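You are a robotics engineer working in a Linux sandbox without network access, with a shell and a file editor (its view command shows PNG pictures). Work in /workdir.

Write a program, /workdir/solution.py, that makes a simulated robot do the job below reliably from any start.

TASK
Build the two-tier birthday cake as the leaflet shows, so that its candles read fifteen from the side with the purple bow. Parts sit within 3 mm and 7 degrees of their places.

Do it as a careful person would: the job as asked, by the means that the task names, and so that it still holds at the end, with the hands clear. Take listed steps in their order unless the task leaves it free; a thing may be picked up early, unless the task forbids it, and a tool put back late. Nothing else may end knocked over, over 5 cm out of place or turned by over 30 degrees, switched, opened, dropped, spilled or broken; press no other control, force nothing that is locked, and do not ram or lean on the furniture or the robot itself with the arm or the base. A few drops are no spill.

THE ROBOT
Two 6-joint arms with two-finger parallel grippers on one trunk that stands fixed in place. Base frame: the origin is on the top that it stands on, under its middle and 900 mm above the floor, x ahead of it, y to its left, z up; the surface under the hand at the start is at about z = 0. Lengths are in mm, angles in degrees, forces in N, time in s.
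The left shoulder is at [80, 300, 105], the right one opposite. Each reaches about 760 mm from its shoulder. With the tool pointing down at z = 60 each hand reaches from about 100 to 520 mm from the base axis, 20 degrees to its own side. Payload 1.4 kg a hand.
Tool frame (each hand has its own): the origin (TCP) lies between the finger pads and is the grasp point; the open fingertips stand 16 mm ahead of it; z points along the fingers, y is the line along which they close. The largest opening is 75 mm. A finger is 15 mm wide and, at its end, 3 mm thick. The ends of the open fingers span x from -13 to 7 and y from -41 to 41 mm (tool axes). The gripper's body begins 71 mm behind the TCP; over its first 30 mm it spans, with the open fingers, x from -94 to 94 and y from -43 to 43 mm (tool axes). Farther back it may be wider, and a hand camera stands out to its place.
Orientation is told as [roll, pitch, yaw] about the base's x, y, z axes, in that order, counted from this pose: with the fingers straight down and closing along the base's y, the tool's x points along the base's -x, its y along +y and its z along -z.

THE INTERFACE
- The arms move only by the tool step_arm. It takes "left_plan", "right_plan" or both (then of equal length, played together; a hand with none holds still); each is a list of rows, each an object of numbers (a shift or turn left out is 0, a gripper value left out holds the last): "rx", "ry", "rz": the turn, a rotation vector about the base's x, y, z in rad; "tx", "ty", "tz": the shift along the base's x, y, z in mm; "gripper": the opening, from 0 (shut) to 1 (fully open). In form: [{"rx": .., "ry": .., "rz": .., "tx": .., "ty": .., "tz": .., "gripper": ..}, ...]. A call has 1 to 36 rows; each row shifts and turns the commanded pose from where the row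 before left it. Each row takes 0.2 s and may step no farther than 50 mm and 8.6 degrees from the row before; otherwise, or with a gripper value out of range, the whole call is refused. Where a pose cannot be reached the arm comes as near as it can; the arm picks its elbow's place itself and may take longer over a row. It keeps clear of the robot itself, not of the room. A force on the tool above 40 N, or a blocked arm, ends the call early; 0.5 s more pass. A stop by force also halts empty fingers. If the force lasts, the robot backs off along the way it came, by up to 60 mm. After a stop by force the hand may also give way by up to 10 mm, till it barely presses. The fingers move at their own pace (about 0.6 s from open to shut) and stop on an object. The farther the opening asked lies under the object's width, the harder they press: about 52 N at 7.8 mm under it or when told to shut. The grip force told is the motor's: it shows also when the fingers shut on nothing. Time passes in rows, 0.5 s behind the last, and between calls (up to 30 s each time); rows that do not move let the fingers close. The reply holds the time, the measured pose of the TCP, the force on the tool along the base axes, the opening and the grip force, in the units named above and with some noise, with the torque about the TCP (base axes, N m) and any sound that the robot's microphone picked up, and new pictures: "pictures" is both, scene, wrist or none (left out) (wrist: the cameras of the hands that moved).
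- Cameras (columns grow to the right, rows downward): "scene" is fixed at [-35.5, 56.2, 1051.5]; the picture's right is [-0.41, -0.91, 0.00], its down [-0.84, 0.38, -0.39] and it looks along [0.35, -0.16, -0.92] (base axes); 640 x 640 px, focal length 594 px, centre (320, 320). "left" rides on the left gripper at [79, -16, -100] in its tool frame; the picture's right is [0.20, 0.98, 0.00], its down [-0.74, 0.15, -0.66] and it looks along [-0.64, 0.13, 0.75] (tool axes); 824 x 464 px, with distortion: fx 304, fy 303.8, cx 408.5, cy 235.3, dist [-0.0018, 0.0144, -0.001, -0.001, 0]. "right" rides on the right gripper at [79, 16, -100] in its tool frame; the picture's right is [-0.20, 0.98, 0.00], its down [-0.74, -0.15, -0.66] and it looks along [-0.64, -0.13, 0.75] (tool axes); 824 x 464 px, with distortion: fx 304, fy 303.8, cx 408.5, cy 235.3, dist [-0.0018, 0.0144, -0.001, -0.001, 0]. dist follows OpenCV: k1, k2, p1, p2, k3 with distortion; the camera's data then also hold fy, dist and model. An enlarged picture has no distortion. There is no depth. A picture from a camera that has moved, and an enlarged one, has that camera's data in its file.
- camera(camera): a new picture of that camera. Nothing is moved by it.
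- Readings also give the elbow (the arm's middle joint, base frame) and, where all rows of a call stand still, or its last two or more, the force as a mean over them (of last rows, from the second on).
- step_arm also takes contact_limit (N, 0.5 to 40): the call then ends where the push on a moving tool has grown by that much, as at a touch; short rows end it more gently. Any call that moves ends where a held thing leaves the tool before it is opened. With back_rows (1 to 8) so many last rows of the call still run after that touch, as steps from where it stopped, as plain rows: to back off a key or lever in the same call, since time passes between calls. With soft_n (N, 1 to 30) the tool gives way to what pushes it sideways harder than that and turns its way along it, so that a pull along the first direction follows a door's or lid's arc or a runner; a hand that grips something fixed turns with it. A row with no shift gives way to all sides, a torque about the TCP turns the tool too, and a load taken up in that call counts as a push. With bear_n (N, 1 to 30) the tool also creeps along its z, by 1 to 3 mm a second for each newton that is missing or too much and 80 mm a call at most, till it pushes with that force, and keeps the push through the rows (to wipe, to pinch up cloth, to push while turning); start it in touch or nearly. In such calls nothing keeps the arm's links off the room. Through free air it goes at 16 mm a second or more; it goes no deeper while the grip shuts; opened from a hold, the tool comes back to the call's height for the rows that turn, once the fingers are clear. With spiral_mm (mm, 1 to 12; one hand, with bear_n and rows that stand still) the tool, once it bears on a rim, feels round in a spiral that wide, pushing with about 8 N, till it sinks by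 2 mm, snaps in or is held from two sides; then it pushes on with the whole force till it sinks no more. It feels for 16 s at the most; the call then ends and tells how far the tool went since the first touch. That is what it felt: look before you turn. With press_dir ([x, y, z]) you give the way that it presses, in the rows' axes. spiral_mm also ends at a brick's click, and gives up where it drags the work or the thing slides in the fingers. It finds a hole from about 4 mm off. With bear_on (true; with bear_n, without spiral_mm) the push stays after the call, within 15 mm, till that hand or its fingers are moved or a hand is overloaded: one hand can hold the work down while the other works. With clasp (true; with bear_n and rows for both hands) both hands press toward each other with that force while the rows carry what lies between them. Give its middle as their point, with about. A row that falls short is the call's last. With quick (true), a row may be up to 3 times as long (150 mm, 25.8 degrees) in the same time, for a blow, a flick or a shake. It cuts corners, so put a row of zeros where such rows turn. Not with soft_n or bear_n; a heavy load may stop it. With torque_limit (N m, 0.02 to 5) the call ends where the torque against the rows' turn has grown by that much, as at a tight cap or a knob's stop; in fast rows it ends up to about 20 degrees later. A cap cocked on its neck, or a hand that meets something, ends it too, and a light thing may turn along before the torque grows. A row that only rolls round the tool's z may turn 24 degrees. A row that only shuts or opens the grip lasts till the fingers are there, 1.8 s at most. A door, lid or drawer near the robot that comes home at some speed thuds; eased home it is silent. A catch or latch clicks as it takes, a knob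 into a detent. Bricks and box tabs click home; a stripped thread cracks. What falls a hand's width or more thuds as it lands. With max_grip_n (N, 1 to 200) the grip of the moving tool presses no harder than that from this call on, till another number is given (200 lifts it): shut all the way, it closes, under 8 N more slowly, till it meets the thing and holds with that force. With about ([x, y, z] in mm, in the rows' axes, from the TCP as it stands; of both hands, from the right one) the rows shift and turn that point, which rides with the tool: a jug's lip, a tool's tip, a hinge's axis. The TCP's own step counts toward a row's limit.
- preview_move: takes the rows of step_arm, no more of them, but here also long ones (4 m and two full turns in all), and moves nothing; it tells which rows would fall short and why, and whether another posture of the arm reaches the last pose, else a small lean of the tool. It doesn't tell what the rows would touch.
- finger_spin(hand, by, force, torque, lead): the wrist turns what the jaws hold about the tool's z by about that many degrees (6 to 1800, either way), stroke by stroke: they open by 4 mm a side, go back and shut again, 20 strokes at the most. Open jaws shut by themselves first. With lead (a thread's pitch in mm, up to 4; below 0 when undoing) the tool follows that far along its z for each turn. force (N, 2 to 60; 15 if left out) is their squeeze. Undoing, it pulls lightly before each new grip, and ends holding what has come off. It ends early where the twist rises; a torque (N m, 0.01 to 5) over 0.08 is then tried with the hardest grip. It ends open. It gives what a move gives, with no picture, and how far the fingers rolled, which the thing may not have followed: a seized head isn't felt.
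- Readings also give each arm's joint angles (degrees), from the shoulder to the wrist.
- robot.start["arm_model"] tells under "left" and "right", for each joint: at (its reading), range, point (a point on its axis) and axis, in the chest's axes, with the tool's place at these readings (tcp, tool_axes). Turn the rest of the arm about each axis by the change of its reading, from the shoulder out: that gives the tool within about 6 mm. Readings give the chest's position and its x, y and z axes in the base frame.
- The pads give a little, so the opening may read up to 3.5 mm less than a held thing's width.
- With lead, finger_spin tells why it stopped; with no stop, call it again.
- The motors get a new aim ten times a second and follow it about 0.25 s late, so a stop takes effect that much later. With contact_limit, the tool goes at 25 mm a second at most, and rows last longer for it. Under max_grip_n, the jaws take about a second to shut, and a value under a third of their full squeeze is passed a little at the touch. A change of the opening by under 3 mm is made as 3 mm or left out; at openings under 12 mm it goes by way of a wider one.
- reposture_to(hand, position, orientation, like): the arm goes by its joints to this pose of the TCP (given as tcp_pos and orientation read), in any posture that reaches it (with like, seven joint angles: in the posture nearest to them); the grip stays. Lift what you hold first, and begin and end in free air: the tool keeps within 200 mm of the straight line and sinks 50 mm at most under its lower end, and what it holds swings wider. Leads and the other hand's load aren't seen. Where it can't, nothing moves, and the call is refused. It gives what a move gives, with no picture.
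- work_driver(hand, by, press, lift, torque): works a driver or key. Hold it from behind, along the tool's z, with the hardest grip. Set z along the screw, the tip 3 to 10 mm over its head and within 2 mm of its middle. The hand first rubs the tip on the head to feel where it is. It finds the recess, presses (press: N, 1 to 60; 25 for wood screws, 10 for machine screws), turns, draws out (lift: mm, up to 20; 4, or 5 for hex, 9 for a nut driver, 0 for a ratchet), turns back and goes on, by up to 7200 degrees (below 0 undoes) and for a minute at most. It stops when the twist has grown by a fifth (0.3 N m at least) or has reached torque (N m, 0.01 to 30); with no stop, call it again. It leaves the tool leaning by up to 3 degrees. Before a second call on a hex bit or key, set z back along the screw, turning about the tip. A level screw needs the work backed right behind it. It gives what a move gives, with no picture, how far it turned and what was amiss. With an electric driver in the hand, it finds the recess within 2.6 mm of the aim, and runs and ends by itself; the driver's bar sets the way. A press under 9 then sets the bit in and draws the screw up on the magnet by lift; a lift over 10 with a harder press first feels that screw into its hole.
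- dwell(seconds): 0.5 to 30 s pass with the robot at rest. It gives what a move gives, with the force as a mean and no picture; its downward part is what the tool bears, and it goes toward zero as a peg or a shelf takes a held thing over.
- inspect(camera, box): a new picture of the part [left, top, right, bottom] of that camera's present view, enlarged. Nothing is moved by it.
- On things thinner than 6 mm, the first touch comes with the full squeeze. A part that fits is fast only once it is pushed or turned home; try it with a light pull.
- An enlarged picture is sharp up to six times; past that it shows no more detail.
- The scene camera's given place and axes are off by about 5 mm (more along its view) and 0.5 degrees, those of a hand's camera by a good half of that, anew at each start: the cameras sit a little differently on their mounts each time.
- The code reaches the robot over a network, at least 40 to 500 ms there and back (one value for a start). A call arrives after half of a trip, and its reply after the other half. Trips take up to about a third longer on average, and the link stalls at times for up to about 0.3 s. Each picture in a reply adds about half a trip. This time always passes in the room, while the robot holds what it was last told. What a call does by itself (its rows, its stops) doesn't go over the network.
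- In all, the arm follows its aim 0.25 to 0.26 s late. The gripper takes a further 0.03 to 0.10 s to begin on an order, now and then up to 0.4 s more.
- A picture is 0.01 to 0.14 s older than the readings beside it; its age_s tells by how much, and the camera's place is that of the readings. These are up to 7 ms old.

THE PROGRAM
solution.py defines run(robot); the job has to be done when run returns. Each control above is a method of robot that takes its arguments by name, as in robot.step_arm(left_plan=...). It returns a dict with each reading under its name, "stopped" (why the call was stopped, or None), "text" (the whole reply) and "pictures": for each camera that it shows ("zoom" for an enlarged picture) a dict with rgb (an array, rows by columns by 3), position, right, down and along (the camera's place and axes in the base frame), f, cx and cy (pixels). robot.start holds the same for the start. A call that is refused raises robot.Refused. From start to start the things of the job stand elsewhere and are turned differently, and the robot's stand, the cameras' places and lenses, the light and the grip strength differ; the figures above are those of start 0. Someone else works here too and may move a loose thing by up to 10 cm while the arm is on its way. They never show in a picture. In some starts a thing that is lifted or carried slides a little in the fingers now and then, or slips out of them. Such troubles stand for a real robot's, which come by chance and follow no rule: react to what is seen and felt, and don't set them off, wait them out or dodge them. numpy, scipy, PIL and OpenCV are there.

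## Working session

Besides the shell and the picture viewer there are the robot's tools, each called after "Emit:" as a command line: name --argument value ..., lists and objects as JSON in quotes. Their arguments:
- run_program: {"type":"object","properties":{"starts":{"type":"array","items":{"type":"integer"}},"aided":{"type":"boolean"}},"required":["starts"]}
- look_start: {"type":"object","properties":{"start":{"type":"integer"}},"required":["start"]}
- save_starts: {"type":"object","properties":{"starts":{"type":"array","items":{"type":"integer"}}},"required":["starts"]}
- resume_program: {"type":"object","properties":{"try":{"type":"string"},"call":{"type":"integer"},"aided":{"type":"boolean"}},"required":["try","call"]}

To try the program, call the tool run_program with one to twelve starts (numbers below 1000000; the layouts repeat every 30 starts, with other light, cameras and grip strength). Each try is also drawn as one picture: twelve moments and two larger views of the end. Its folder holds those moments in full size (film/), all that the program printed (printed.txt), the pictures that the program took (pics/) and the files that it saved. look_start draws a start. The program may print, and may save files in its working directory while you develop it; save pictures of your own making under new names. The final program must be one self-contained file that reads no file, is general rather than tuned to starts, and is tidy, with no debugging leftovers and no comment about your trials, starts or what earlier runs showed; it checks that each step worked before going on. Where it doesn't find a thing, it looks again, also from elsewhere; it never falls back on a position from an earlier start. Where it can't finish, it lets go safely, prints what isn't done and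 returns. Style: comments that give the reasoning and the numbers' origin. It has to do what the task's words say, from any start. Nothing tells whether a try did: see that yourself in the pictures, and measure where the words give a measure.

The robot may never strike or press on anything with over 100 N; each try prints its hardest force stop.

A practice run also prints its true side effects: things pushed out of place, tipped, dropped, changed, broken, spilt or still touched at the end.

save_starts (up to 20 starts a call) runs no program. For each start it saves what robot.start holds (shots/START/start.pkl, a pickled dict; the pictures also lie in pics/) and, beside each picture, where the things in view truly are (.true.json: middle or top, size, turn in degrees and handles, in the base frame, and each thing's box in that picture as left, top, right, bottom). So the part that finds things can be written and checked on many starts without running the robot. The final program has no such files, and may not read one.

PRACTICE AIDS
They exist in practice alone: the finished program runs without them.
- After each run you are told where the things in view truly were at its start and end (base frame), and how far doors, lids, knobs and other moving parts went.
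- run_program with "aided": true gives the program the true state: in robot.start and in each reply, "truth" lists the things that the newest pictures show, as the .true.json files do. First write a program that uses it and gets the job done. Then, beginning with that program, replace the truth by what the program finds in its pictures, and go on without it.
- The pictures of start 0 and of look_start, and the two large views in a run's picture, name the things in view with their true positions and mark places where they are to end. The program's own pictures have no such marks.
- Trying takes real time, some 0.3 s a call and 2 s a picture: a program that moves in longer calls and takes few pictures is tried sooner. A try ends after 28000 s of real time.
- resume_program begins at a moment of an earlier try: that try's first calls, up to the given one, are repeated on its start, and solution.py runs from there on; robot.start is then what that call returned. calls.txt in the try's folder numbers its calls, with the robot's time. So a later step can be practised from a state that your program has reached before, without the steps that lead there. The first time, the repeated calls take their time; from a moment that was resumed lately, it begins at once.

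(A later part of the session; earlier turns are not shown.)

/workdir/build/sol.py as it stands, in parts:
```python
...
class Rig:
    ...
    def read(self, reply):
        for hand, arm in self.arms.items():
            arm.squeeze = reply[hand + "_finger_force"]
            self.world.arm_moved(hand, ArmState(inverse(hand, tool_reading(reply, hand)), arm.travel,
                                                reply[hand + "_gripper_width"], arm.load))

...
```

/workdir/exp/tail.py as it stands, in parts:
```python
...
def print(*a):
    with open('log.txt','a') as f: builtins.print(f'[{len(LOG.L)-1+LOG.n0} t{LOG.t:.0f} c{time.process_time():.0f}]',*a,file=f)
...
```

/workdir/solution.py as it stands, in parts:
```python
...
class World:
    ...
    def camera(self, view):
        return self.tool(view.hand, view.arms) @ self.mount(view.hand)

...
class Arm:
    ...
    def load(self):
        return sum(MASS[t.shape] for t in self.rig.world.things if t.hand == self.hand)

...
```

```bash
cd /workdir && grep -n "PILLAR_HOLES =\|SMALL_PEG\|SMALL_TOP" src/b_shapes.py | head; awk '{n=substr($1,2)+0; if(n>=700&&n<=712)print}' runs/027_start183/log.txt | cut -c1-170; echo; awk '{n=substr($1,2)+0; if(n>=553&&n<=582)print}' runs/027_start209/log.txt | grep -v "pillar" | cut -c1-170; cat dv.py | head -60; ls runs/027_start183/pics | wc -l; cat lg.py
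```

```text
166:BIG_TOP, SMALL_TOP, SMALL_PEG, CANDLE_PEG = 80.0, 62.0, 8.0, 18.0
167:PILLAR_HOLES = [(31.9 * a, 31.9 * b) for a in (1, -1) for b in (1, -1)]
181:    *(p for x, y in PILLAR_HOLES for p in lathe([(0, 3), (SMALL_PEG, 4.5)], None, x, y)),
182:    *lathe([(SMALL_PEG, 71), (12, 71), (12, 59), (19, 59), (19, 55.7), (50, 55.7)]),
183:    *lathe([(SMALL_TOP, 5.9), (98, 5.9), (102, 4.6)], "white"),
184:    *lathe([(50, 55.7), (59, 55.7), (SMALL_TOP, 52.5)], "pink", rough=0.5)],
186:    + [Mark(border([(x + 2.3 * a, y + 5.3 * b, SMALL_TOP) for a, b in ((1, 1), (-1, 1), (-1, -1), (1, -1))], 1.6), "icing")
[700 t1246 c112] poke (array([ 0.9,  3. , -0.4]), [-1.7, -1.0, -0.6]) (0s)
[701 t1247 c112]   see l pillar  0.76 n26/114 s1.1 [ 0.2 -0.  -0.   0.1  0.  -0. ] err [-0.2 -0.1 -0.9] tilt 0/1
[702 t1248 c113]   see l small cake right 0.82 n199/206 s1.4 [ 0.5  0.3 -0.1 -0.4 -1.1  0.1] err [ 0.5  1.5 -0.5] tilt 1/2
[702 t1248 c113]   see r small cake right 0.90 n153/214 s1.8 [ 0.6 -0.7 -0.2 -0.3 -0.2 -0.1] err [ 0.1  1.2 -0.6] tilt 2/2
[702 t1248 c113] gauge pw doubt 0.56 (0s)
[702 t1248 c113] let go [-1.1 -0.1  7.5] [-1.9, -1.0, -1.3]
[707 t1254 c113]   see l small cake  0.29 n212/212 s1.1 [ 0.8 -0.2 -1.   0.9 -1.6 -1.2] err [2.3 9.  2.9] tilt 0/0
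[708 t1255 c113]   see r small cake  0.45 n165/239 s2.4 [ 2.6  0.6 -5.  -1.3 -3.1 -0.6] err [2.3 9.  2.9] tilt 0/0
[708 t1255 c113] SETBACK the small cake is not seen in its place
[708 t1255 c113] the small cake is not seen in its place

[553 t814 c90]   see l small cake right 0.84 n184/206 s0.7 [ 0.  -0.3  0.2  0.1  0.1 -0.3] err [-0.7  2.7  0.2] tilt 1/1
[553 t814 c90]   see r small cake right 0.76 n147/211 s1.3 [-0.1 -0.   0.   0.1  0.   0.5] err [-0.9  2.6  0.1] tilt 1/1
[553 t814 c90] gauge pw doubt 0.44 (0s)
[555 t816 c90] poke (array([ 0.7,  0.8, -0.9]), [-2.8, -2.8, -2.7]) (0s)
[557 t818 c90]   see l small cake right 0.84 n183/209 s1.0 [-0.   0.2  0.6 -0.2 -0.3 -0.4] err [-1.1  1.6 -0.2] tilt 0/1
[557 t818 c90]   see r small cake right 0.76 n146/211 s1.2 [ 0.2 -0.4 -0.   0.1  0.   0.4] err [-0.8  1.5 -0.4] tilt 0/1
[557 t818 c90] gauge pw doubt 0.44 (0s)
[557 t818 c90] let go [0.9 1.5 7.6] [-2.5, -2.3, -2.5]
[562 t822 c90]   see l small cake  0.41 n221/221 s1.1 [ 0.  -0.9  0.5 -1.8 -0.9  1.2] err [-5.  15.3  3. ] tilt 0/0
[563 t823 c90]   see r small cake  0.34 n181/229 s3.3 [ 3.1 -1.5 -6.5 -5.  -2.4 -0.9] err [-5.  15.3  3. ] tilt 0/0
[563 t823 c90] SETBACK the small cake is not seen in its place
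[563 t823 c90] the small cake is not seen in its place
[581 t865 c94] find_missing [('small cake', 1.05, [237, -70, 185], 0)] (3s)
[581 t865 c94] seek small cake (4s)
[581 t865 c94] sits small cake False [  7.3 -15.1   0.1] tilt 0.4 yaw -19.6
[581 t865 c94] checkpoint 581
[581 t865 c95] plan_pick small cake left cost 5.7 w12 z93 lean 30 at None from [237. -70. 134.] tilt 0 (1s)
# development helpers
import os,sys,glob,json,pickle,time,subprocess
os.environ.setdefault('OMP_NUM_THREADS','1');os.environ.setdefault('OPENBLAS_NUM_THREADS','1')
exec(open('/workdir/build.py').read(),{})
sys.path.insert(0,'/workdir/build');sys.path.insert(0,'/workdir')
import sol
from sol import *
from PIL import Image
from mont import mont
np.set_printoptions(linewidth=220,suppress=True,precision=2)
def loadrun(run):
    d=f'/workdir/runs/{run}';L=pickle.load(open(d+'/log.pkl','rb'));fs={}
    for f in sorted(glob.glob(d+'/pics/*.png'),key=lambda f:int(os.path.basename(f).split('_')[0])):
        fs.setdefault(os.path.basename(f)[:-4].split('_',1)[1],[]).append(f)
    for n,k,r in L:
        for c,p in r['pictures'].items():
            f=fs[c].pop(0)
            if 'rgb' not in p: p['rgb']=np.array(Image.open(f).convert('RGB'))
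    return L
SURV=[0,1,32,5,6,9,10,11,12,18,20,24]
def tool_reading(r,h): return pose(r[h+'_tcp_pos'],Rotation.from_euler('xyz',r[h+'_orientation'],degrees=True).as_matrix()@TOOL_DOWN)
def views_of(L):
    V=[];st={};T={}
    for n,k,r in L:
        for t in r.get('truth',[]): T[(t['name'],tuple(t['centre']))]=t
        if 'left_tcp_pos' in r:
            for h in HANDS:
                q=inverse(h,tool_reading(r,h));tr=np.zeros(6)
                if h in st: tr=np.clip(st[h].travel+(q-st[h].q)/(.5*DEG),-1,1)
                st[h]=ArmState(q,tr,r[h+'_gripper_width'])
        for c,p in r['pictures'].items():
            if c in HANDS: V.append(View(c,p,dict(st)))
    return V,list(T.values())
def draw(view,lines,im=None,s=1):
    im=cv2.resize(view.rgb,None,fx=s,fy=s,interpolation=cv2.INTER_CUBIC) if im is None else im
    if lines is not None:
        for p,n,e,t in zip(lines.pixels,lines.normals,lines.edges,lines.trust):
            a=(p+.5)*s-.5;cv2.circle(im,(int(a[0]*16),int(a[1]*16)),int(16*max(.6,s/3)),(0,255,0) if t>.6 else (255,0,0),-1,cv2.LINE_AA,4)
    return im
def crop(view,lines,size=300,pad=12):
    lo=lines.pixels.min(0);hi=lines.pixels.max(0);c=(lo+hi)/2;w=(hi-lo).max()/2+pad;s=size/(2*w)
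    M=np.array([[s,0,size/2-s*c[0]],[0,s,size/2-s*c[1]]]);im=cv2.warpAffine(view.rgb,M,(size,size),flags=cv2.INTER_CUBIC)
    for p,t in zip(lines.pixels,lines.trust):
        a=M@np.r_[p,1];cv2.circle(im,(int(a[0]*16),int(a[1]*16)),20,(0,255,0) if t>.6 else (255,0,255),-1,cv2.LINE_AA,4)
    return im
def truthT(t,dz=0): return pose((t['centre'][0],t['centre'][1],dz),rot(2,(t['yaw']-90)*DEG))
def named(TR,n): return [t for t in TR if t['name']==n]
def rectv(w,v,T,xr,yr,s=2,g=10,gain=1.3,axes=(0,1)):
    xs=np.arange(xr[0],xr[1],1/s);ys=np.arange(yr[1],yr[0],-1/s)
    X=T[:3,3]+xs[None,:,None]*T[:3,axes[0]]+ys[:,None,None]*T[:3,axes[1]]
    u=v.pixels(apply(inv(w.camera(v)),X));im=cv2.remap(v.rgb,u.astype(np.float32),None,cv2.INTER_CUBIC)
    im=(255*(im/255.)**(1/gain)).astype(np.uint8);o=im.copy()
    for x in range(int(np.ceil(xr[0]/g))*g,int(xr[1]),g): a=int(round((x-xr[0])*s));cv2.line(o,(a,0),(a,9999),(0,255,255),1)
    for y in range(int(np.ceil(yr[0]/g))*g,int(yr[1]),g): a=int(round((yr[1]-y)*s));cv2.line(o,(0,a),(9999,a),(0,255,255),1)
    im=cv2.addWeighted(im,.7,o,.3,0);gg=g*(1 if g*s>34 else 2)
    for x in range(int(np.ceil(xr[0]/gg))*gg,int(xr[1]),gg): cv2.putText(im,str(x),(int((x-xr[0])*s)+1,11),0,.38,(255,255,0),1)
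    for y in range(int(np.ceil(yr[0]/gg))*gg,int(yr[1]),gg): cv2.putText(im,str(y),(1,int((yr[1]-y)*s)-1),0,.38,(255,255,0),1)
    return im

def surveyed(s):
664
# python3 lg.py RUN from to : calls in brief
import sys,pickle,numpy as np
L=pickle.load(open(f'/workdir/runs/{sys.argv[1]}/log.pkl','rb'));n0=int(sys.argv[4]) if len(sys.argv)>4 else 0
for i in range(int(sys.argv[2]),min(int(sys.argv[3])+1,len(L)+n0)):
    n,k,r=L[i-n0];hs=[h for h in('left','right') if h+'_plan' in k] or [k.get('hand','left')];h=hs[0]
    rows=k.get(h+'_plan',[]);o={a:b for a,b in k.items() if not a.endswith('_plan')}
    s=np.array([[x.get(c,0) for c in('tx','ty','tz')] for x in rows]).reshape(-1,3).sum(0).round(1)
    print(i,f"t{r.get('time')}",h[0],len(rows),s,'g',[round(x['gripper']*75,1) for x in rows if 'gripper' in x],o,'->',r.get(h+'_tcp_pos'),'F',r.get(h+'_force'),'w',r.get(h+'_gripper_width'),r.get(h+'_finger_force'),r['stopped'] or '',' '.join(l for l in r['text'].split('\n') if not l.startswith(('left_','right_','time','chest')))[:260])
```

```bash
cd /workdir && python3 lg.py 027_start183 700 708 | cut -c1-230; python3 lg.py 027_start209 555 563 | cut -c1-230; for d in runs/0{19,2}*; do grep -h -A7 "let go.* 7\.[0-9]\]\|let go.* 8\.[0-9]\]\|let go.* 6\.[0-9]\]" $d/log.txt 2>/dev/null | grep "let go\|small cake" | head -5 | cut -c1-150 | sed "s|^|${d:5} |"; done | grep -v "see r" | head -90
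```

```text
700 t1246.0 r 2 [  3.7   7.2 -19.2] g [] {} -> [205.3, -22.3, 241.2] F [-1.7, -1.0, -0.6] w 10.1 5.3  right joints allow a turn about the tool's z of: [120.0, -120.0]
701 t1246.9 l 1 [0 0 0] g [] {'pictures': 'wrist'} -> [319.7, 41.4, 184.2] F [-3.5, 0.0, 0.9] w 9.1 0.0  left joints allow a turn about the tool's z of: [210.0, -30.0]
702 t1248.0 r 1 [0 0 0] g [] {'pictures': 'wrist'} -> [205.3, -22.3, 241.2] F [-1.9, -1.0, -1.3] w 9.8 5.2  right joints allow a turn about the tool's z of: [120.0, -120.0]
703 t1249.5 r 2 [-3.9 -6.9 -1. ] g [] {} -> [204.8, -22.3, 241.2] F [1.3, 0.3, 3.1] w 9.8 5.0  right joints allow a turn about the tool's z of: [120.0, -130.0]
704 t1250.8 r 2 [0. 0. 0.] g [18.8] {} -> [206.0, -22.8, 241.0] F [0.1, 0.5, 1.1] w 18.9 0.0  right joints allow a turn about the tool's z of: [120.0, -130.0]
705 tNone r 4 [ -9.7 -17.9  29. ] g [] {} -> None F None w None None  every row is in reach
706 t1252.8 r 5 [-10.1 -22.6  38.2] g [] {} -> [198.2, -38.8, 274.4] F [0.0, -2.1, -2.5] w 18.9 0.0  right joints allow a turn about the tool's z of: [120.0, -130.0]
707 t1253.7 l 1 [0 0 0] g [] {'pictures': 'wrist'} -> [320.2, 41.5, 184.4] F [-3.0, -0.5, -0.1] w 9.1 0.1  left joints allow a turn about the tool's z of: [210.0, -30.0]
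708 t1254.8 r 1 [0 0 0] g [] {'pictures': 'wrist'} -> [197.5, -39.3, 274.3] F [0.3, -0.3, -1.6] w 18.9 0.0  right joints allow a turn about the tool's z of: [120.0, -130.0]
555 t816.1 r 2 [  5.9   6.2 -18.6] g [] {} -> [231.9, -43.3, 231.6] F [-2.8, -2.8, -2.7] w 9.6 6.2  right joints allow a turn about the tool's z of: [180.0, -70.0]
556 t816.9 l 1 [0 0 0] g [] {'pictures': 'wrist'} -> [181.1, 114.7, 200.2] F [0.9, -0.2, -0.6] w 9.1 0.1  left joints allow a turn about the tool's z of: [170.0, -80.0]
557 t817.8 r 1 [0 0 0] g [] {'pictures': 'wrist'} -> [232.2, -42.9, 231.4] F [-2.5, -2.3, -2.5] w 9.6 5.4  right joints allow a turn about the tool's z of: [180.0, -70.0]
558 t818.9 r 2 [-3.4 -7.  -1.2] g [] {} -> [232.2, -43.6, 231.4] F [-1.4, -1.5, 0.4] w 9.6 5.6  right joints allow a turn about the tool's z of: [180.0, -70.0]
559 t820.1 r 2 [0. 0. 0.] g [18.6] {} -> [233.6, -42.8, 231.8] F [-1.6, -0.7, -0.2] w 18.7 0.0  right joints allow a turn about the tool's z of: [180.0, -70.0]
560 tNone r 4 [  7.2 -20.3  29.3] g [] {} -> None F None w None None  every row is in reach
561 t821.7 r 5 [  7.2 -19.3  31.3] g [] {} -> [239.0, -61.6, 261.7] F [-3.3, -0.9, -4.6] w 18.7 0.1  right joints allow a turn about the tool's z of: [180.0, -60.0]
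562 t822.5 l 1 [0 0 0] g [] {'pictures': 'wrist'} -> [181.1, 114.8, 200.2] F [0.9, 0.4, -0.4] w 9.1 0.1  left joints allow a turn about the tool's z of: [170.0, -80.0]
563 t823.4 r 1 [0 0 0] g [] {'pictures': 'wrist'} -> [238.7, -62.4, 261.5] F [-2.4, -1.4, -4.7] w 18.7 0.0  right joints allow a turn about the tool's z of: [180.0, -60.0]
026_start35 [455 t929 c78] let go [-1.8 -0.2  7.3] [-1.1, -0.2, 1.2]
026_start35 [457 t933 c78] sits small cake False [-1.6 -0.   7.3] tilt 0.2 yaw 0.7
026_start35 [457 t933 c78] plan_pick small cake right cost 13.4 w12 z86 lean 30 at None from [ 295. -151.  141.] tilt 0 (0s)
026_start35 [460 t940 c78] SETBACK the small cake is not as it was
027_start183 [702 t1248 c113] let go [-1.1 -0.1  7.5] [-1.9, -1.0, -1.3]
027_start183 [707 t1254 c113]   see l small cake  0.29 n212/212 s1.1 [ 0.8 -0.2 -1.   0.9 -1.6 -1.2] err [2.3 9.  2.9] tilt 0/0
027_start183 [708 t1255 c113] SETBACK the small cake is not seen in its place
027_start183 [708 t1255 c113] the small cake is not seen in its place
027_start184 [768 t1537 c108] let go [1.  0.3 7.7] [-1.7, -1.2, -0.9]
027_start184 [773 t1544 c108]   see l small cake  0.82 n223/233 s1.9 [ 2.1 -1.6 -2.8  0.2 -0.   0.7] err [ 0.6 -1.1  0.4] tilt 0/0
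027_start184 [774 t1545 c108] sits small cake True [ 2.9 -1.  -0.3] tilt 0.4 yaw 0.7
027_start184 [774 t1545 c108] sits small cake True [ 2.9 -1.  -0.3] tilt 0.4 yaw 0.7
027_start195 [390 t696 c76] let go [0.3 0.  1.8] [-1.4, -1.6, 6.2]
027_start200 [704 t1310 c98] let go [1.6 0.  8.2] [-1.5, -1.7, -2.8]
027_start200 [709 t1316 c98]   see l small cake  0.78 n202/204 s2.5 [-3.7  0.5 -2.6 -0.6 -1.1 -0.7] err [-2.7 -0.3  0.5] tilt 1/0
027_start200 [710 t1318 c99] sits small cake True [-2.2 -0.8 -0.1] tilt 1.7 yaw -1.4
027_start200 [710 t1318 c99] sits small cake True [-2.2 -0.8 -0.1] tilt 1.7 yaw -1.4
027_start209 [557 t818 c90] let go [0.9 1.5 7.6] [-2.5, -2.3, -2.5]
027_start209 [562 t822 c90]   see l small cake  0.41 n221/221 s1.1 [ 0.  -0.9  0.5 -1.8 -0.9  1.2] err [-5.  15.3  3. ] tilt 0/0
027_start209 [563 t823 c90] SETBACK the small cake is not seen in its place
027_start209 [563 t823 c90] the small cake is not seen in its place
```

```bash
cd /workdir && cp solution.py tmp/final_now.py && sed -n '700,706p' runs/027_start183/calls.txt | cut -c1-200; cat > exp/r1.py <<'EOF'
import numpy as np
def run(robot):
    def st(tag,rows,**k):
        r=robot.step_arm(right_plan=rows,pictures='wrist',**k)
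        t=[t for t in r['truth'] if t['name']=='small pink cake']
        print(tag,r['right_tcp_pos'],r['right_gripper_width'],r['right_finger_force'],r['right_force'],r['stopped'],[(x['centre'],x['yaw'],x['tilt']) for x in t])
    st('still',[{'tx':0}])
    st('open',[{'gripper':18.8/75},{'tx':0}])
    st('still',[{'tx':0}])
    for k in range(4): st('back',[dict(tx=-10.1/4,ty=-22.6/4,tz=38.2/4),{'tx':0}])
EOF
cp exp/r1.py solution.py
```

```text
700 1246.0 s step_arm
701 1246.9 s step_arm
702 1248.0 s step_arm
703 1249.5 s step_arm
704 1250.8 s step_arm
705 1251.1 s preview_move
706 1252.8 s step_arm
```

Emit:
resume_program --try "027_start183" --call 703 --aided true

```text
start 183: the program ran to its end; ended at 1258 s after 7 calls; force stops 0; side effects: none; picture: runs/048_start183/film.png
truly, at the start (base frame, mm): large pink cake middle [203.0, -19.0, 40.0], turned 0.0 degrees; white cake pillar middle [510.0, 334.0, 57.0], turned -137.0 degrees; white cake pillar middle [521.0, 230.0, 57.0], turned 122.0 degrees; white cake pillar middle [319.0, 224.0, 57.0], turned -110.0 degrees; red rose pick middle [175.0, 356.0, 11.0], turned -67.0 degrees; red rose pick middle [427.0, 241.0, 32.0], turned 178.0 degrees; yellow rose pick middle [558.0, 143.0, 17.0], turned -28.0 degrees; yellow rose pick middle [406.0, 334.0, 21.0], turned 126.0 degrees; small pink cake middle [333.0, -321.0, 73.0], turned -89.0 degrees; purple five candle middle [188.0, -334.0, 44.0], turned -89.0 degrees; gold crown topper middle [153.0, -467.0, 45.0], turned 124.0 degrees; dark trimmings board middle [418.0, 255.0, 22.0], turned -90.0 degrees; water bottle cap middle [382.0, 412.0, 7.0], turned -90.0 degrees; dark tier board middle [288.0, -342.0, 15.0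], turned -89.0 degrees; leaflet middle [554.0, -113.0, 133.0], turned -91.0 degrees; water bottle middle [678.0, 304.0, 106.0], turned -98.0 degrees
truly, at the end (base frame, mm): large pink cake middle [203.0, -19.0, 40.0], turned 1.0 degrees; white cake pillar middle [172.0, -52.0, 95.0], turned -27.0 degrees; white cake pillar middle [171.0, 12.0, 95.0], turned 141.0 degrees; white cake pillar middle [234.0, 13.0, 95.0], turned 95.0 degrees; red rose pick middle [124.0, -21.0, 80.0], turned 85.0 degrees; red rose pick middle [282.0, -18.0, 80.0], turned 150.0 degrees; yellow rose pick middle [204.0, -98.0, 80.0], turned -153.0 degrees; yellow rose pick middle [201.0, 59.0, 80.0], turned 66.0 degrees; small pink cake middle [203.0, -19.0, 185.0], turned 2.0 degrees; purple five candle middle [188.0, -334.0, 44.0], turned -89.0 degrees; gold crown topper middle [153.0, -467.0, 45.0], turned 124.0 degrees; dark trimmings board middle [418.0, 255.0, 22.0], turned -90.0 degrees; leaflet middle [561.0, -155.0, 133.0], turned -92.0 degrees; dark tier board middle [288.0, -342.0, 15.0], turned -89.0 degrees; water bottle cap middle [382.0, 412.0, 7.0], turned -90.0 degrees
still [204.8, -22.3, 240.9] 9.8 5.4 [0.9, 0.6, 1.8] None [([205.0, -18.0, 193.0], 0.0, 2)]
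open [204.8, -22.3, 241.0] 18.9 1.8 [-1.2, 1.9, 0.2] None [([201.0, -19.0, 186.0], 4.0, 1)]
still [204.7, -22.2, 241.0] 18.9 0.0 [0.8, 0.0, 1.0] None [([203.0, -19.0, 185.0], 2.0, 0)]
back [204.5, -24.4, 244.2] 18.9 0.1 [-0.3, -0.5, -2.0] None [([203.0, -19.0, 185.0], 2.0, 0)]
back [202.2, -29.0, 253.5] 18.9 0.0 [-0.3, 0.0, -2.6] None [([203.0, -19.0, 185.0], 2.0, 0)]
back [199.0, -34.6, 262.8] 18.9 0.1 [-0.4, 0.9, -3.3] None [([203.0, -19.0, 185.0], 2.0, 0)]
back [196.5, -39.5, 272.7] 18.9 0.0 [0.2, -0.4, -2.6] None [([203.0, -19.0, 185.0], 2.0, 0)]
```

```bash
cd /workdir && python3 - <<'EOF'
import pickle
L=pickle.load(open('runs/027_start183/log.pkl','rb'))
open('exp/r2.py','w').write(f'''
def run(robot):
    def tr(tag,r):
        t=[t for t in r.get('truth',[]) if t['name']=='small pink cake']
        print(tag,r.get('time'),r.get('right_tcp_pos'),r.get('right_gripper_width'),r.get('right_finger_force'),r.get('right_force'),r['stopped'],[(x['centre'],x['yaw'],x['tilt']) for x in t])
    tr('open',robot.step_arm(**{L[704][1]!r}))
    for k in range(8): tr('cam',robot.camera(camera='left'))
    tr('back',robot.step_arm(pictures='wrist',**{L[706][1]!r}))
''')
print(L[704][1],L[706][1]['right_plan'][0])
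EOF
cp exp/r2.py solution.py
```

```text
{'right_plan': [{'tx': 0.0, 'ty': 0.0, 'tz': 0.0, 'rx': 0.0, 'ry': 0.0, 'rz': 0.0, 'gripper': 0.25066666666666665}, {'tx': 0.0, 'ty': 0.0, 'tz': 0.0, 'rx': 0.0, 'ry': 0.0, 'rz': 0.0}]} {'tx': -4.230574266108192, 'ty': -9.911117901404296, 'tz': 16.94474398209161, 'rx': 0.010436938079607742, 'ry': -0.01338905807943724, 'rz': 0.0009836120556188088}
```

Emit:
resume_program --try "027_start183" --call 703 --aided true

```text
start 183: the program ran to its end; ended at 1255 s after 10 calls; force stops 0; side effects: none; picture: runs/049_start183/film.png
truly, at the start (base frame, mm): large pink cake middle [203.0, -19.0, 40.0], turned 0.0 degrees; white cake pillar middle [510.0, 334.0, 57.0], turned -137.0 degrees; white cake pillar middle [521.0, 230.0, 57.0], turned 122.0 degrees; white cake pillar middle [319.0, 224.0, 57.0], turned -110.0 degrees; red rose pick middle [175.0, 356.0, 11.0], turned -67.0 degrees; red rose pick middle [427.0, 241.0, 32.0], turned 178.0 degrees; yellow rose pick middle [558.0, 143.0, 17.0], turned -28.0 degrees; yellow rose pick middle [406.0, 334.0, 21.0], turned 126.0 degrees; small pink cake middle [333.0, -321.0, 73.0], turned -89.0 degrees; purple five candle middle [188.0, -334.0, 44.0], turned -89.0 degrees; gold crown topper middle [153.0, -467.0, 45.0], turned 124.0 degrees; dark trimmings board middle [418.0, 255.0, 22.0], turned -90.0 degrees; water bottle cap middle [382.0, 412.0, 7.0], turned -90.0 degrees; dark tier board middle [288.0, -342.0, 15.0], turned -89.0 degrees; leaflet middle [554.0, -113.0, 133.0], turned -91.0 degrees; water bottle middle [678.0, 304.0, 106.0], turned -98.0 degrees
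truly, at the end (base frame, mm): large pink cake middle [202.0, -19.0, 40.0], turned 1.0 degrees; white cake pillar middle [170.0, -52.0, 95.0], turned -22.0 degrees; white cake pillar middle [170.0, 13.0, 95.0], turned 164.0 degrees; white cake pillar middle [233.0, 13.0, 95.0], turned 73.0 degrees; white cake pillar middle [234.0, -51.0, 95.0], turned -154.0 degrees; red rose pick middle [123.0, -20.0, 80.0], turned 84.0 degrees; red rose pick middle [280.0, -18.0, 80.0], turned 149.0 degrees; yellow rose pick middle [201.0, 59.0, 80.0], turned 66.0 degrees; small pink cake middle [211.0, -25.0, 185.0], turned 14.0 degrees; purple one candle middle [186.0, -259.0, 44.0], turned -89.0 degrees; purple five candle middle [188.0, -334.0, 44.0], turned -89.0 degrees; gold crown topper middle [153.0, -467.0, 45.0], turned 124.0 degrees; dark trimmings board middle [418.0, 255.0, 22.0], turned -90.0 degrees; leaflet middle [561.0, -155.0, 133.0], turned -92.0 degrees; dark tier board middle [288.0, -342.0, 15.0], turned -89.0 degrees; water bottle cap middle [382.0, 412.0, 7.0], turned -90.0 degrees
open 1250.6 [210.3, -22.8, 241.7] 19.2 2.6 [3.8, 0.1, 0.9] None [([213.0, -27.0, 187.0], 27.0, 1)]
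cam None None None None None None [([211.0, -25.0, 185.0], 14.0, 0)]
cam None None None None None None [([211.0, -25.0, 185.0], 14.0, 0)]
cam None None None None None None [([211.0, -25.0, 185.0], 14.0, 0)]
cam None None None None None None [([211.0, -25.0, 185.0], 14.0, 0)]
cam None None None None None None [([211.0, -25.0, 185.0], 14.0, 0)]
cam None None None None None None [([211.0, -25.0, 185.0], 14.0, 0)]
cam None None None None None None [([211.0, -25.0, 185.0], 14.0, 0)]
cam None None None None None None [([211.0, -25.0, 185.0], 14.0, 0)]
back 1255.1 [199.5, -39.7, 274.2] 18.9 0.0 [-0.5, -0.9, -2.4] None [([211.0, -25.0, 185.0], 14.0, 0)]
```

```bash
cd /workdir && cat > exp/r3.py <<'EOF'
def run(robot):
    def tr(tag,r):
        t=[t for t in r.get('truth',[]) if t['name']=='small pink cake']
        print(tag,r.get('time'),r.get('right_tcp_pos'),r.get('right_gripper_width'),r.get('right_finger_force'),r.get('right_force'),r['stopped'],[(x['centre'],x['yaw'],x['tilt'],x['size']) for x in t])
    tr('cam',robot.camera(camera='left'))
    for L in (4,3,2,1):
        tr(f'L{L}',robot.step_arm(right_plan=[{'tx':0}],max_grip_n=L))
        tr('cam',robot.camera(camera='left'))
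    tr('open',robot.step_arm(right_plan=[{'tz':0.1,'gripper':13/75}]))
    for k in range(3): tr('cam',robot.camera(camera='left'))
EOF
cp exp/r3.py solution.py
```

```text
(no output)
```

Emit:
resume_program --try "027_start183" --call 703 --aided true

```text
start 183: the program ran to its end; ended at 1258 s after 13 calls; force stops 0; side effects: cake top tier is still touched; picture: runs/050_start183/film.png
truly, at the start (base frame, mm): large pink cake middle [203.0, -19.0, 40.0], turned 0.0 degrees; white cake pillar middle [510.0, 334.0, 57.0], turned -137.0 degrees; white cake pillar middle [521.0, 230.0, 57.0], turned 122.0 degrees; white cake pillar middle [319.0, 224.0, 57.0], turned -110.0 degrees; red rose pick middle [175.0, 356.0, 11.0], turned -67.0 degrees; red rose pick middle [427.0, 241.0, 32.0], turned 178.0 degrees; yellow rose pick middle [558.0, 143.0, 17.0], turned -28.0 degrees; yellow rose pick middle [406.0, 334.0, 21.0], turned 126.0 degrees; small pink cake middle [333.0, -321.0, 73.0], turned -89.0 degrees; purple five candle middle [188.0, -334.0, 44.0], turned -89.0 degrees; gold crown topper middle [153.0, -467.0, 45.0], turned 124.0 degrees; dark trimmings board middle [418.0, 255.0, 22.0], turned -90.0 degrees; water bottle cap middle [382.0, 412.0, 7.0], turned -90.0 degrees; dark tier board middle [288.0, -342.0, 15.0], turned -89.0 degrees; leaflet middle [554.0, -113.0, 133.0], turned -91.0 degrees; water bottle middle [678.0, 304.0, 106.0], turned -98.0 degrees
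truly, at the end (base frame, mm): large pink cake middle [204.0, -20.0, 40.0], turned 1.0 degrees; white cake pillar middle [172.0, -52.0, 95.0], turned -30.0 degrees; white cake pillar middle [172.0, 11.0, 95.0], turned 161.0 degrees; white cake pillar middle [235.0, 13.0, 95.0], turned 53.0 degrees; white cake pillar middle [236.0, -52.0, 95.0], turned -110.0 degrees; red rose pick middle [125.0, -21.0, 80.0], turned 84.0 degrees; red rose pick middle [282.0, -19.0, 80.0], turned 149.0 degrees; yellow rose pick middle [202.0, 59.0, 80.0], turned 66.0 degrees; small pink cake middle [204.0, -21.0, 185.0], turned 0.0 degrees; purple one candle middle [186.0, -259.0, 44.0], turned -89.0 degrees; purple five candle middle [188.0, -334.0, 44.0], turned -89.0 degrees; gold crown topper middle [153.0, -467.0, 45.0], turned 124.0 degrees; dark trimmings board middle [418.0, 255.0, 22.0], turned -90.0 degrees; leaflet middle [561.0, -155.0, 133.0], turned -92.0 degrees; dark tier board middle [288.0, -342.0, 15.0], turned -89.0 degrees; water bottle cap middle [382.0, 412.0, 7.0], turned -90.0 degrees
cam None None None None None None [([205.0, -18.0, 193.0], 0.0, 2, [148.0, 148.0, 102.0])]
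L4 1250.8 [204.8, -22.3, 240.9] 9.8 5.4 [0.8, 0.8, 2.0] None [([205.0, -18.0, 193.0], 0.0, 2, [148.0, 148.0, 102.0])]
cam None None None None None None [([205.0, -18.0, 193.0], 0.0, 2, [148.0, 148.0, 102.0])]
L3 1252.0 [204.8, -22.3, 240.9] 9.8 4.9 [0.8, 0.1, -1.2] None [([205.0, -18.0, 193.0], 0.0, 2, [148.0, 148.0, 102.0])]
cam None None None None None None [([205.0, -18.0, 193.0], 0.0, 2, [148.0, 148.0, 102.0])]
L2 1253.3 [204.8, -22.3, 240.9] 9.8 5.1 [-0.2, -0.4, 2.5] None [([205.0, -18.0, 193.0], 0.0, 2, [148.0, 148.0, 102.0])]
cam None None None None None None [([205.0, -18.0, 193.0], 0.0, 2, [148.0, 148.0, 102.0])]
L1 1254.5 [204.8, -22.3, 240.9] 9.8 5.0 [0.6, 0.9, 2.5] None [([205.0, -18.0, 193.0], 0.0, 2, [148.0, 148.0, 102.0])]
cam None None None None None None [([205.0, -18.0, 193.0], 0.0, 2, [148.0, 148.0, 102.0])]
open 1256.5 [204.4, -23.5, 241.0] 11.5 3.9 [0.0, 0.8, -1.4] None [([203.0, -21.0, 185.0], 0.0, 0, [148.0, 148.0, 102.0])]
cam None None None None None None [([203.0, -21.0, 185.0], 0.0, 0, [148.0, 148.0, 102.0])]
cam None None None None None None [([204.0, -21.0, 185.0], 0.0, 0, [148.0, 148.0, 102.0])]
cam None None None None None None [([204.0, -21.0, 185.0], 0.0, 0, [148.0, 148.0, 102.0])]
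```

```bash
cd /workdir && cat > exp/r4.py <<'EOF'
def run(robot):
    def tr(tag,r):
        t=[t for t in r.get('truth',[]) if t['name']=='small pink cake']
        print(tag,r.get('time'),r.get('right_tcp_pos'),r.get('right_gripper_width'),r.get('right_finger_force'),r.get('right_force'),r['stopped'],[(x['centre'],x['yaw'],x['tilt']) for x in t],[p.get('age_s') for p in r['pictures'].values()])
    tr('cam',robot.camera(camera='left'))
    tr('open',robot.step_arm(left_plan=[{'tx':0}],right_plan=[{'tz':0.3,'gripper':19/75}],pictures='wrist'))
    for k in range(3): tr('cam',robot.camera(camera='left'))
EOF
cp exp/r4.py solution.py
```

```text
(no output)
```

Emit:
resume_program --try "027_start183" --call 703 --aided true

```text
start 183: the program ran to its end; ended at 1253 s after 5 calls; force stops 0; side effects: none; picture: runs/051_start183/film.png
truly, at the start (base frame, mm): large pink cake middle [203.0, -19.0, 40.0], turned 0.0 degrees; white cake pillar middle [510.0, 334.0, 57.0], turned -137.0 degrees; white cake pillar middle [521.0, 230.0, 57.0], turned 122.0 degrees; white cake pillar middle [319.0, 224.0, 57.0], turned -110.0 degrees; red rose pick middle [175.0, 356.0, 11.0], turned -67.0 degrees; red rose pick middle [427.0, 241.0, 32.0], turned 178.0 degrees; yellow rose pick middle [558.0, 143.0, 17.0], turned -28.0 degrees; yellow rose pick middle [406.0, 334.0, 21.0], turned 126.0 degrees; small pink cake middle [333.0, -321.0, 73.0], turned -89.0 degrees; purple five candle middle [188.0, -334.0, 44.0], turned -89.0 degrees; gold crown topper middle [153.0, -467.0, 45.0], turned 124.0 degrees; dark trimmings board middle [418.0, 255.0, 22.0], turned -90.0 degrees; water bottle cap middle [382.0, 412.0, 7.0], turned -90.0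 degrees; dark tier board middle [288.0, -342.0, 15.0], turned -89.0 degrees; leaflet middle [554.0, -113.0, 133.0], turned -91.0 degrees; water bottle middle [678.0, 304.0, 106.0], turned -98.0 degrees
truly, at the end (base frame, mm): large pink cake middle [203.0, -20.0, 40.0], turned 1.0 degrees; white cake pillar middle [172.0, -52.0, 95.0], turned -44.0 degrees; white cake pillar middle [171.0, 11.0, 95.0], turned 138.0 degrees; white cake pillar middle [235.0, 13.0, 95.0], turned 63.0 degrees; white cake pillar middle [236.0, -51.0, 95.0], turned -130.0 degrees; red rose pick middle [125.0, -21.0, 80.0], turned 84.0 degrees; red rose pick middle [282.0, -19.0, 80.0], turned 149.0 degrees; yellow rose pick middle [205.0, -98.0, 80.0], turned -154.0 degrees; yellow rose pick middle [202.0, 59.0, 80.0], turned 66.0 degrees; small pink cake middle [215.0, 5.0, 185.0], turned 39.0 degrees; purple one candle middle [186.0, -259.0, 44.0], turned -89.0 degrees; purple five candle middle [188.0, -334.0, 44.0], turned -89.0 degrees; gold crown topper middle [153.0, -467.0, 45.0], turned 124.0 degrees; dark trimmings board middle [418.0, 255.0, 22.0], turned -90.0 degrees; leaflet middle [561.0, -155.0, 133.0], turned -92.0 degrees; dark tier board middle [288.0, -342.0, 15.0], turned -89.0 degrees
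cam None None None None None None [([205.0, -18.0, 193.0], 0.0, 2)] [0.019]
open 1251.3 [205.6, -22.4, 241.2] 18.9 0.0 [0.5, 0.8, 0.2] None [([215.0, 5.0, 185.0], 39.0, 0)] [0.039, 0.04]
cam None None None None None None [([215.0, 5.0, 185.0], 39.0, 0)] [0.016]
cam None None None None None None [([215.0, 5.0, 185.0], 39.0, 0)] [0.037]
cam None None None None None None [([215.0, 5.0, 185.0], 39.0, 0)] [0.025]
```

```bash
cd /workdir && grep -H "let go" runs/0*/log.txt | awk '{print}' | grep -E " (5|6|7|8|9)\.[0-9]\] \[" | cut -c6-110; cat > tmp/la.py <<'EOF'
import sys;sys.path.insert(0,'/workdir')
import pickle,numpy as np,re,glob
from scipy.spatial.transform import Rotation
for f in sorted(glob.glob('runs/0*/log.txt')):
    t=open(f).read().split('\n')
    for i,l in enumerate(t):
        if 'let go' in l and any('small cake right' in x or 'small cake left' in x for x in t[max(i-4,0):i]):
            n=int(l[1:].split()[0]);L=pickle.load(open(f.replace('.txt','.pkl'),'rb'));n0=int(t[0][1:].split()[0]) if 'checkpoint' in t[0] and len(L)<n else 0
            h='right' if any('small cake right' in x for x in t[i-4:i]) else 'left'
            if n-n0>=len(L): continue
            def tr(r): return [(x['centre'],x['yaw'],x['tilt']) for x in r.get('truth',[]) if x['name']=='small pink cake']
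            r=L[n-n0][2];R=Rotation.from_euler('xyz',r[h+'_orientation'],degrees=True).as_matrix();a=np.degrees(np.arctan2(R[1,1],R[0,1]))
            y=tr(r)[0][1] if tr(r) else 0
            print(f[5:-8],n,h,'line %.0f'%((a-y+45)%90-45),'lean %.0f'%np.degrees(np.arccos(R[2,2])),r[h+'_gripper_width'],[tr(L[k][2]) for k in (n-n0,n-n0+2,n-n0+4,n-n0+6) if k<len(L)])
EOF
python3 tmp/la.py
```

```text
026_start35/log.txt:[455 t929 c78] let go [-1.8 -0.2  7.3] [-1.1, -0.2, 1.2]
027_start183/log.txt:[702 t1248 c113] let go [-1.1 -0.1  7.5] [-1.9, -1.0, -1.3]
027_start184/log.txt:[768 t1537 c108] let go [1.  0.3 7.7] [-1.7, -1.2, -0.9]
027_start200/log.txt:[704 t1310 c98] let go [1.6 0.  8.2] [-1.5, -1.7, -2.8]
027_start209/log.txt:[557 t818 c90] let go [0.9 1.5 7.6] [-2.5, -2.3, -2.5]
014_start55 94 right line 44 lean 47 9.2 [[([339.0, -405.0, 79.0], 5.0, 8)], [([340.0, -406.0, 73.0], 5.0, 1)], [([339.0, -406.0, 73.0], 5.0, 0)], [([339.0, -406.0, 73.0], 5.0, 0)]]
014_start56 79 right line 45 lean 79 9.2 [[([332.0, -310.0, 81.0], 4.0, 7)], [([332.0, -311.0, 73.0], 4.0, 0)], [([332.0, -316.0, 73.0], 4.0, 0)], [([332.0, -316.0, 73.0], 4.0, 0)]]
014_start58 79 right line 31 lean 50 10.1 [[([340.0, -412.0, 77.0], -3.0, 4)], [([341.0, -413.0, 73.0], -3.0, 0)], [([340.0, -413.0, 73.0], -3.0, 0)], [([340.0, -413.0, 73.0], -3.0, 0)]]
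014_start59 91 right line 45 lean 77 9.6 [[([329.0, -351.0, 80.0], -6.0, 6)], [([323.0, -350.0, 73.0], -3.0, 0)], [([323.0, -350.0, 73.0], -3.0, 0)], [([323.0, -350.0, 73.0], -3.0, 0)]]
017_start85 1094 right line -43 lean 32 9.6 [[([341.0, -407.0, 73.0], -91.0, 0)], [([341.0, -407.0, 73.0], -91.0, 0)], [([341.0, -407.0, 73.0], -91.0, 0)], [([341.0, -407.0, 73.0], -91.0, 0)]]
017_start87 501 right line 43 lean 33 9.5 [[([331.0, -421.0, 73.0], -92.0, 0)], [([331.0, -421.0, 73.0], -92.0, 0)], [([331.0, -421.0, 73.0], -92.0, 0)], [([331.0, -421.0, 73.0], -92.0, 0)]]
017_start87 680 right line -3 lean 24 9.7 [[([262.0, -170.0, 188.0], -77.0, 3)], [([266.0, -171.0, 185.0], -78.0, 0)], [([267.0, -171.0, 185.0], -79.0, 0)], [([267.0, -171.0, 185.0], -79.0, 0)]]
017_start88 611 right line -41 lean 26 9.8 [[([335.0, -403.0, 74.0], -90.0, 1)], [([336.0, -403.0, 73.0], -90.0, 0)], [([336.0, -403.0, 73.0], -90.0, 0)], [([336.0, -403.0, 73.0], -90.0, 0)]]
017_start88 842 right line 20 lean 20 9.4 [[([333.0, -405.0, 74.0], -90.0, 1)], [([334.0, -404.0, 73.0], -89.0, 0)], [([334.0, -404.0, 73.0], -89.0, 0)], [([334.0, -404.0, 73.0], -89.0, 0)]]
017_start88 1070 right line 19 lean 20 9.8 [[([332.0, -404.0, 73.0], -91.0, 0)], [([333.0, -403.0, 73.0], -91.0, 0)], [([333.0, -403.0, 73.0], -91.0, 0)], [([333.0, -403.0, 73.0], -91.0, 0)]]
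017_start89 477 right line 16 lean 52 9.5 [[([333.0, -340.0, 74.0], -84.0, 1)], [([334.0, -340.0, 73.0], -84.0, 0)], [([334.0, -340.0, 73.0], -84.0, 0)], [([334.0, -340.0, 73.0], -84.0, 0)]]
017_start89 710 right line 14 lean 36 8.5 [[([333.0, -342.0, 73.0], -82.0, 0)], [([333.0, -342.0, 73.0], -82.0, 0)], [([333.0, -342.0, 73.0], -82.0, 0)], [([333.0, -342.0, 73.0], -82.0, 0)]]
017_start94 657 right line -43 lean 32 9.7 [[([313.0, -434.0, 73.0], -92.0, 0)], [([313.0, -434.0, 73.0], -92.0, 0)], [([314.0, -436.0, 73.0], -92.0, 0)], [([314.0, -436.0, 73.0], -92.0, 0)]]
017_start94 898 right line 17 lean 34 9.4 [[([315.0, -435.0, 73.0], -93.0, 0)], [([315.0, -435.0, 73.0], -93.0, 0)], [([314.0, -437.0, 73.0], -93.0, 0)], [([314.0, -437.0, 73.0], -93.0, 0)]]
017_start94 1137 right line -43 lean 29 9.7 [[([314.0, -437.0, 73.0], -94.0, 0)], [([314.0, -437.0, 73.0], -94.0, 0)], [([315.0, -438.0, 73.0], -94.0, 0)], [([315.0, -438.0, 73.0], -94.0, 0)]]
026_start35 350 right line 18 lean 9 9.4 [[([320.0, -461.0, 73.0], 175.0, 1)], [([320.0, -461.0, 73.0], 175.0, 0)], [([320.0, -461.0, 73.0], 175.0, 0)], [([320.0, -461.0, 73.0], 175.0, 0)]]
026_start35 455 right line 20 lean 18 9.7 [[([297.0, -150.0, 194.0], -169.0, 1)], [([300.0, -150.0, 189.0], -173.0, 5)], [([295.0, -148.0, 185.0], -172.0, 0)], [([295.0, -148.0, 185.0], -172.0, 0)]]
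027_start183 702 right line -31 lean 30 9.8 [[([205.0, -18.0, 193.0], 0.0, 2)], [([202.0, -28.0, 185.0], 32.0, 0)], [([202.0, -28.0, 185.0], 32.0, 0)], [([202.0, -28.0, 185.0], 32.0, 0)]]
027_start183 898 right line 26 lean 40 10.1 [[([199.0, -20.0, 186.0], 30.0, 1)], [([198.0, -19.0, 185.0], 29.0, 0)], [([198.0, -19.0, 185.0], 29.0, 0)], [([198.0, -19.0, 185.0], 29.0, 0)]]
027_start184 768 right line -43 lean 35 9.5 [[([277.0, -121.0, 193.0], -94.0, 2)], [([276.0, -121.0, 189.0], -94.0, 3)], [([274.0, -121.0, 185.0], -93.0, 0)], [([274.0, -121.0, 185.0], -93.0, 0)]]
027_start185 664 right line 18 lean 8 9.9 [[([324.0, -461.0, 73.0], 173.0, 1)], [([324.0, -461.0, 73.0], 173.0, 0)], [([324.0, -461.0, 73.0], 173.0, 0)], [([324.0, -461.0, 73.0], 173.0, 0)]]
027_start195 556 right line 12 lean 13 9.4 [[([331.0, -416.0, 73.0], -180.0, 0)], [([332.0, -416.0, 73.0], -179.0, 0)], [([332.0, -416.0, 73.0], -179.0, 0)], [([332.0, -416.0, 73.0], -179.0, 0)]]
027_start195 1240 right line -41 lean 66 9.4 [[([340.0, -413.0, 73.0], 179.0, 0)], [([340.0, -413.0, 73.0], 179.0, 0)], [([340.0, -414.0, 73.0], 179.0, 0)], [([340.0, -414.0, 73.0], 179.0, 0)]]
027_start198 511 right line 15 lean 14 9.6 [[([321.0, -328.0, 74.0], -176.0, 1)], [([321.0, -328.0, 73.0], -176.0, 0)], [([321.0, -328.0, 73.0], -176.0, 0)], [([321.0, -328.0, 73.0], -176.0, 0)]]
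027_start198 644 right line 43 lean 44 9.1 [[([300.0, -28.0, 193.0], -177.0, 1)], [([300.0, -30.0, 185.0], -177.0, 0)], [([300.0, -30.0, 185.0], -177.0, 0)], [([300.0, -30.0, 185.0], -177.0, 0)]]
027_start200 585 right line 14 lean 13 9.5 [[([331.0, -408.0, 74.0], 4.0, 1)], [([331.0, -408.0, 73.0], 4.0, 0)], [([331.0, -408.0, 73.0], 4.0, 0)], [([331.0, -408.0, 73.0], 4.0, 0)]]
027_start200 704 right line 43 lean 36 9.2 [[([277.0, -146.0, 193.0], 95.0, 3)], [([274.0, -149.0, 187.0], 95.0, 2)], [([273.0, -149.0, 185.0], 95.0, 0)], [([273.0, -149.0, 185.0], 95.0, 0)]]
027_start209 557 right line 20 lean 32 9.6 [[([234.0, -54.0, 193.0], 82.0, 1)], [([237.0, -69.0, 185.0], 60.0, 0)], [([237.0, -69.0, 185.0], 60.0, 0)], [([237.0, -69.0, 185.0], 60.0, 0)]]
027_start209 623 left line -44 lean 32 9.6 [[([229.0, -53.0, 193.0], 80.0, 0)], [([232.0, -53.0, 186.0], 80.0, 1)], [([230.0, -52.0, 185.0], 81.0, 0)], [([230.0, -52.0, 185.0], 81.0, 0)]]
```

```bash
cd /workdir && cat > exp/r5.py <<'EOF'
import random
def run(robot):
    def tr(tag,r):
        t=[t for t in r.get('truth',[]) if t['name']=='small pink cake']
        print(tag,r.get('time'),r.get('right_tcp_pos'),r.get('right_gripper_width'),r.get('right_finger_force'),r['stopped'],[(x['centre'],x['yaw'],x['tilt']) for x in t])
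    import time;n=int(time.time()*1000)%3+1
    robot.step_arm(right_plan=[{'tx':0}]*n,max_grip_n=1)
    tr('open',robot.step_arm(right_plan=[{'gripper':13/75}]))
    tr('still',robot.step_arm(right_plan=[{'tx':0}]*5))
    tr('wide',robot.step_arm(right_plan=[{'gripper':19/75},{'tx':0}],pictures='wrist'))
EOF
cp exp/r5.py solution.py
```

```text
(no output)
```

Emit:
resume_program --try "027_start183" --call 703 --aided true

```text
start 183: the program ran to its end; ended at 1256 s after 4 calls; force stops 0; side effects: none; picture: runs/052_start183/film.png
truly, at the start (base frame, mm): large pink cake middle [203.0, -19.0, 40.0], turned 0.0 degrees; white cake pillar middle [510.0, 334.0, 57.0], turned -137.0 degrees; white cake pillar middle [521.0, 230.0, 57.0], turned 122.0 degrees; white cake pillar middle [319.0, 224.0, 57.0], turned -110.0 degrees; red rose pick middle [175.0, 356.0, 11.0], turned -67.0 degrees; red rose pick middle [427.0, 241.0, 32.0], turned 178.0 degrees; yellow rose pick middle [558.0, 143.0, 17.0], turned -28.0 degrees; yellow rose pick middle [406.0, 334.0, 21.0], turned 126.0 degrees; small pink cake middle [333.0, -321.0, 73.0], turned -89.0 degrees; purple five candle middle [188.0, -334.0, 44.0], turned -89.0 degrees; gold crown topper middle [153.0, -467.0, 45.0], turned 124.0 degrees; dark trimmings board middle [418.0, 255.0, 22.0], turned -90.0 degrees; water bottle cap middle [382.0, 412.0, 7.0], turned -90.0 degrees; dark tier board middle [288.0, -342.0, 15.0], turned -89.0 degrees; leaflet middle [554.0, -113.0, 133.0], turned -91.0 degrees; water bottle middle [678.0, 304.0, 106.0], turned -98.0 degrees
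truly, at the end (base frame, mm): large pink cake middle [204.0, -20.0, 40.0], turned 1.0 degrees; white cake pillar middle [172.0, -52.0, 95.0], turned -58.0 degrees; white cake pillar middle [171.0, 12.0, 95.0], turned 150.0 degrees; white cake pillar middle [235.0, 13.0, 95.0], turned 74.0 degrees; white cake pillar middle [236.0, -51.0, 95.0], turned -139.0 degrees; red rose pick middle [125.0, -21.0, 80.0], turned 84.0 degrees; red rose pick middle [282.0, -19.0, 80.0], turned 149.0 degrees; yellow rose pick middle [205.0, -98.0, 80.0], turned -153.0 degrees; yellow rose pick middle [203.0, 58.0, 80.0], turned 66.0 degrees; small pink cake middle [203.0, -20.0, 185.0], turned 0.0 degrees; purple one candle middle [186.0, -259.0, 44.0], turned -89.0 degrees; purple five candle middle [188.0, -334.0, 44.0], turned -89.0 degrees; gold crown topper middle [153.0, -467.0, 45.0], turned 124.0 degrees; dark trimmings board middle [418.0, 255.0, 22.0], turned -90.0 degrees; leaflet middle [561.0, -155.0, 133.0], turned -92.0 degrees; dark tier board middle [288.0, -342.0, 15.0], turned -89.0 degrees
open 1252.3 [206.3, -17.9, 243.2] 10.8 0.0 None [([203.0, -20.0, 185.0], 0.0, 0)]
still 1254.5 [206.4, -17.9, 243.2] 14.0 0.0 None [([203.0, -20.0, 185.0], 0.0, 0)]
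wide 1255.8 [206.1, -17.8, 243.2] 18.9 0.1 None [([203.0, -20.0, 185.0], 0.0, 0)]
```

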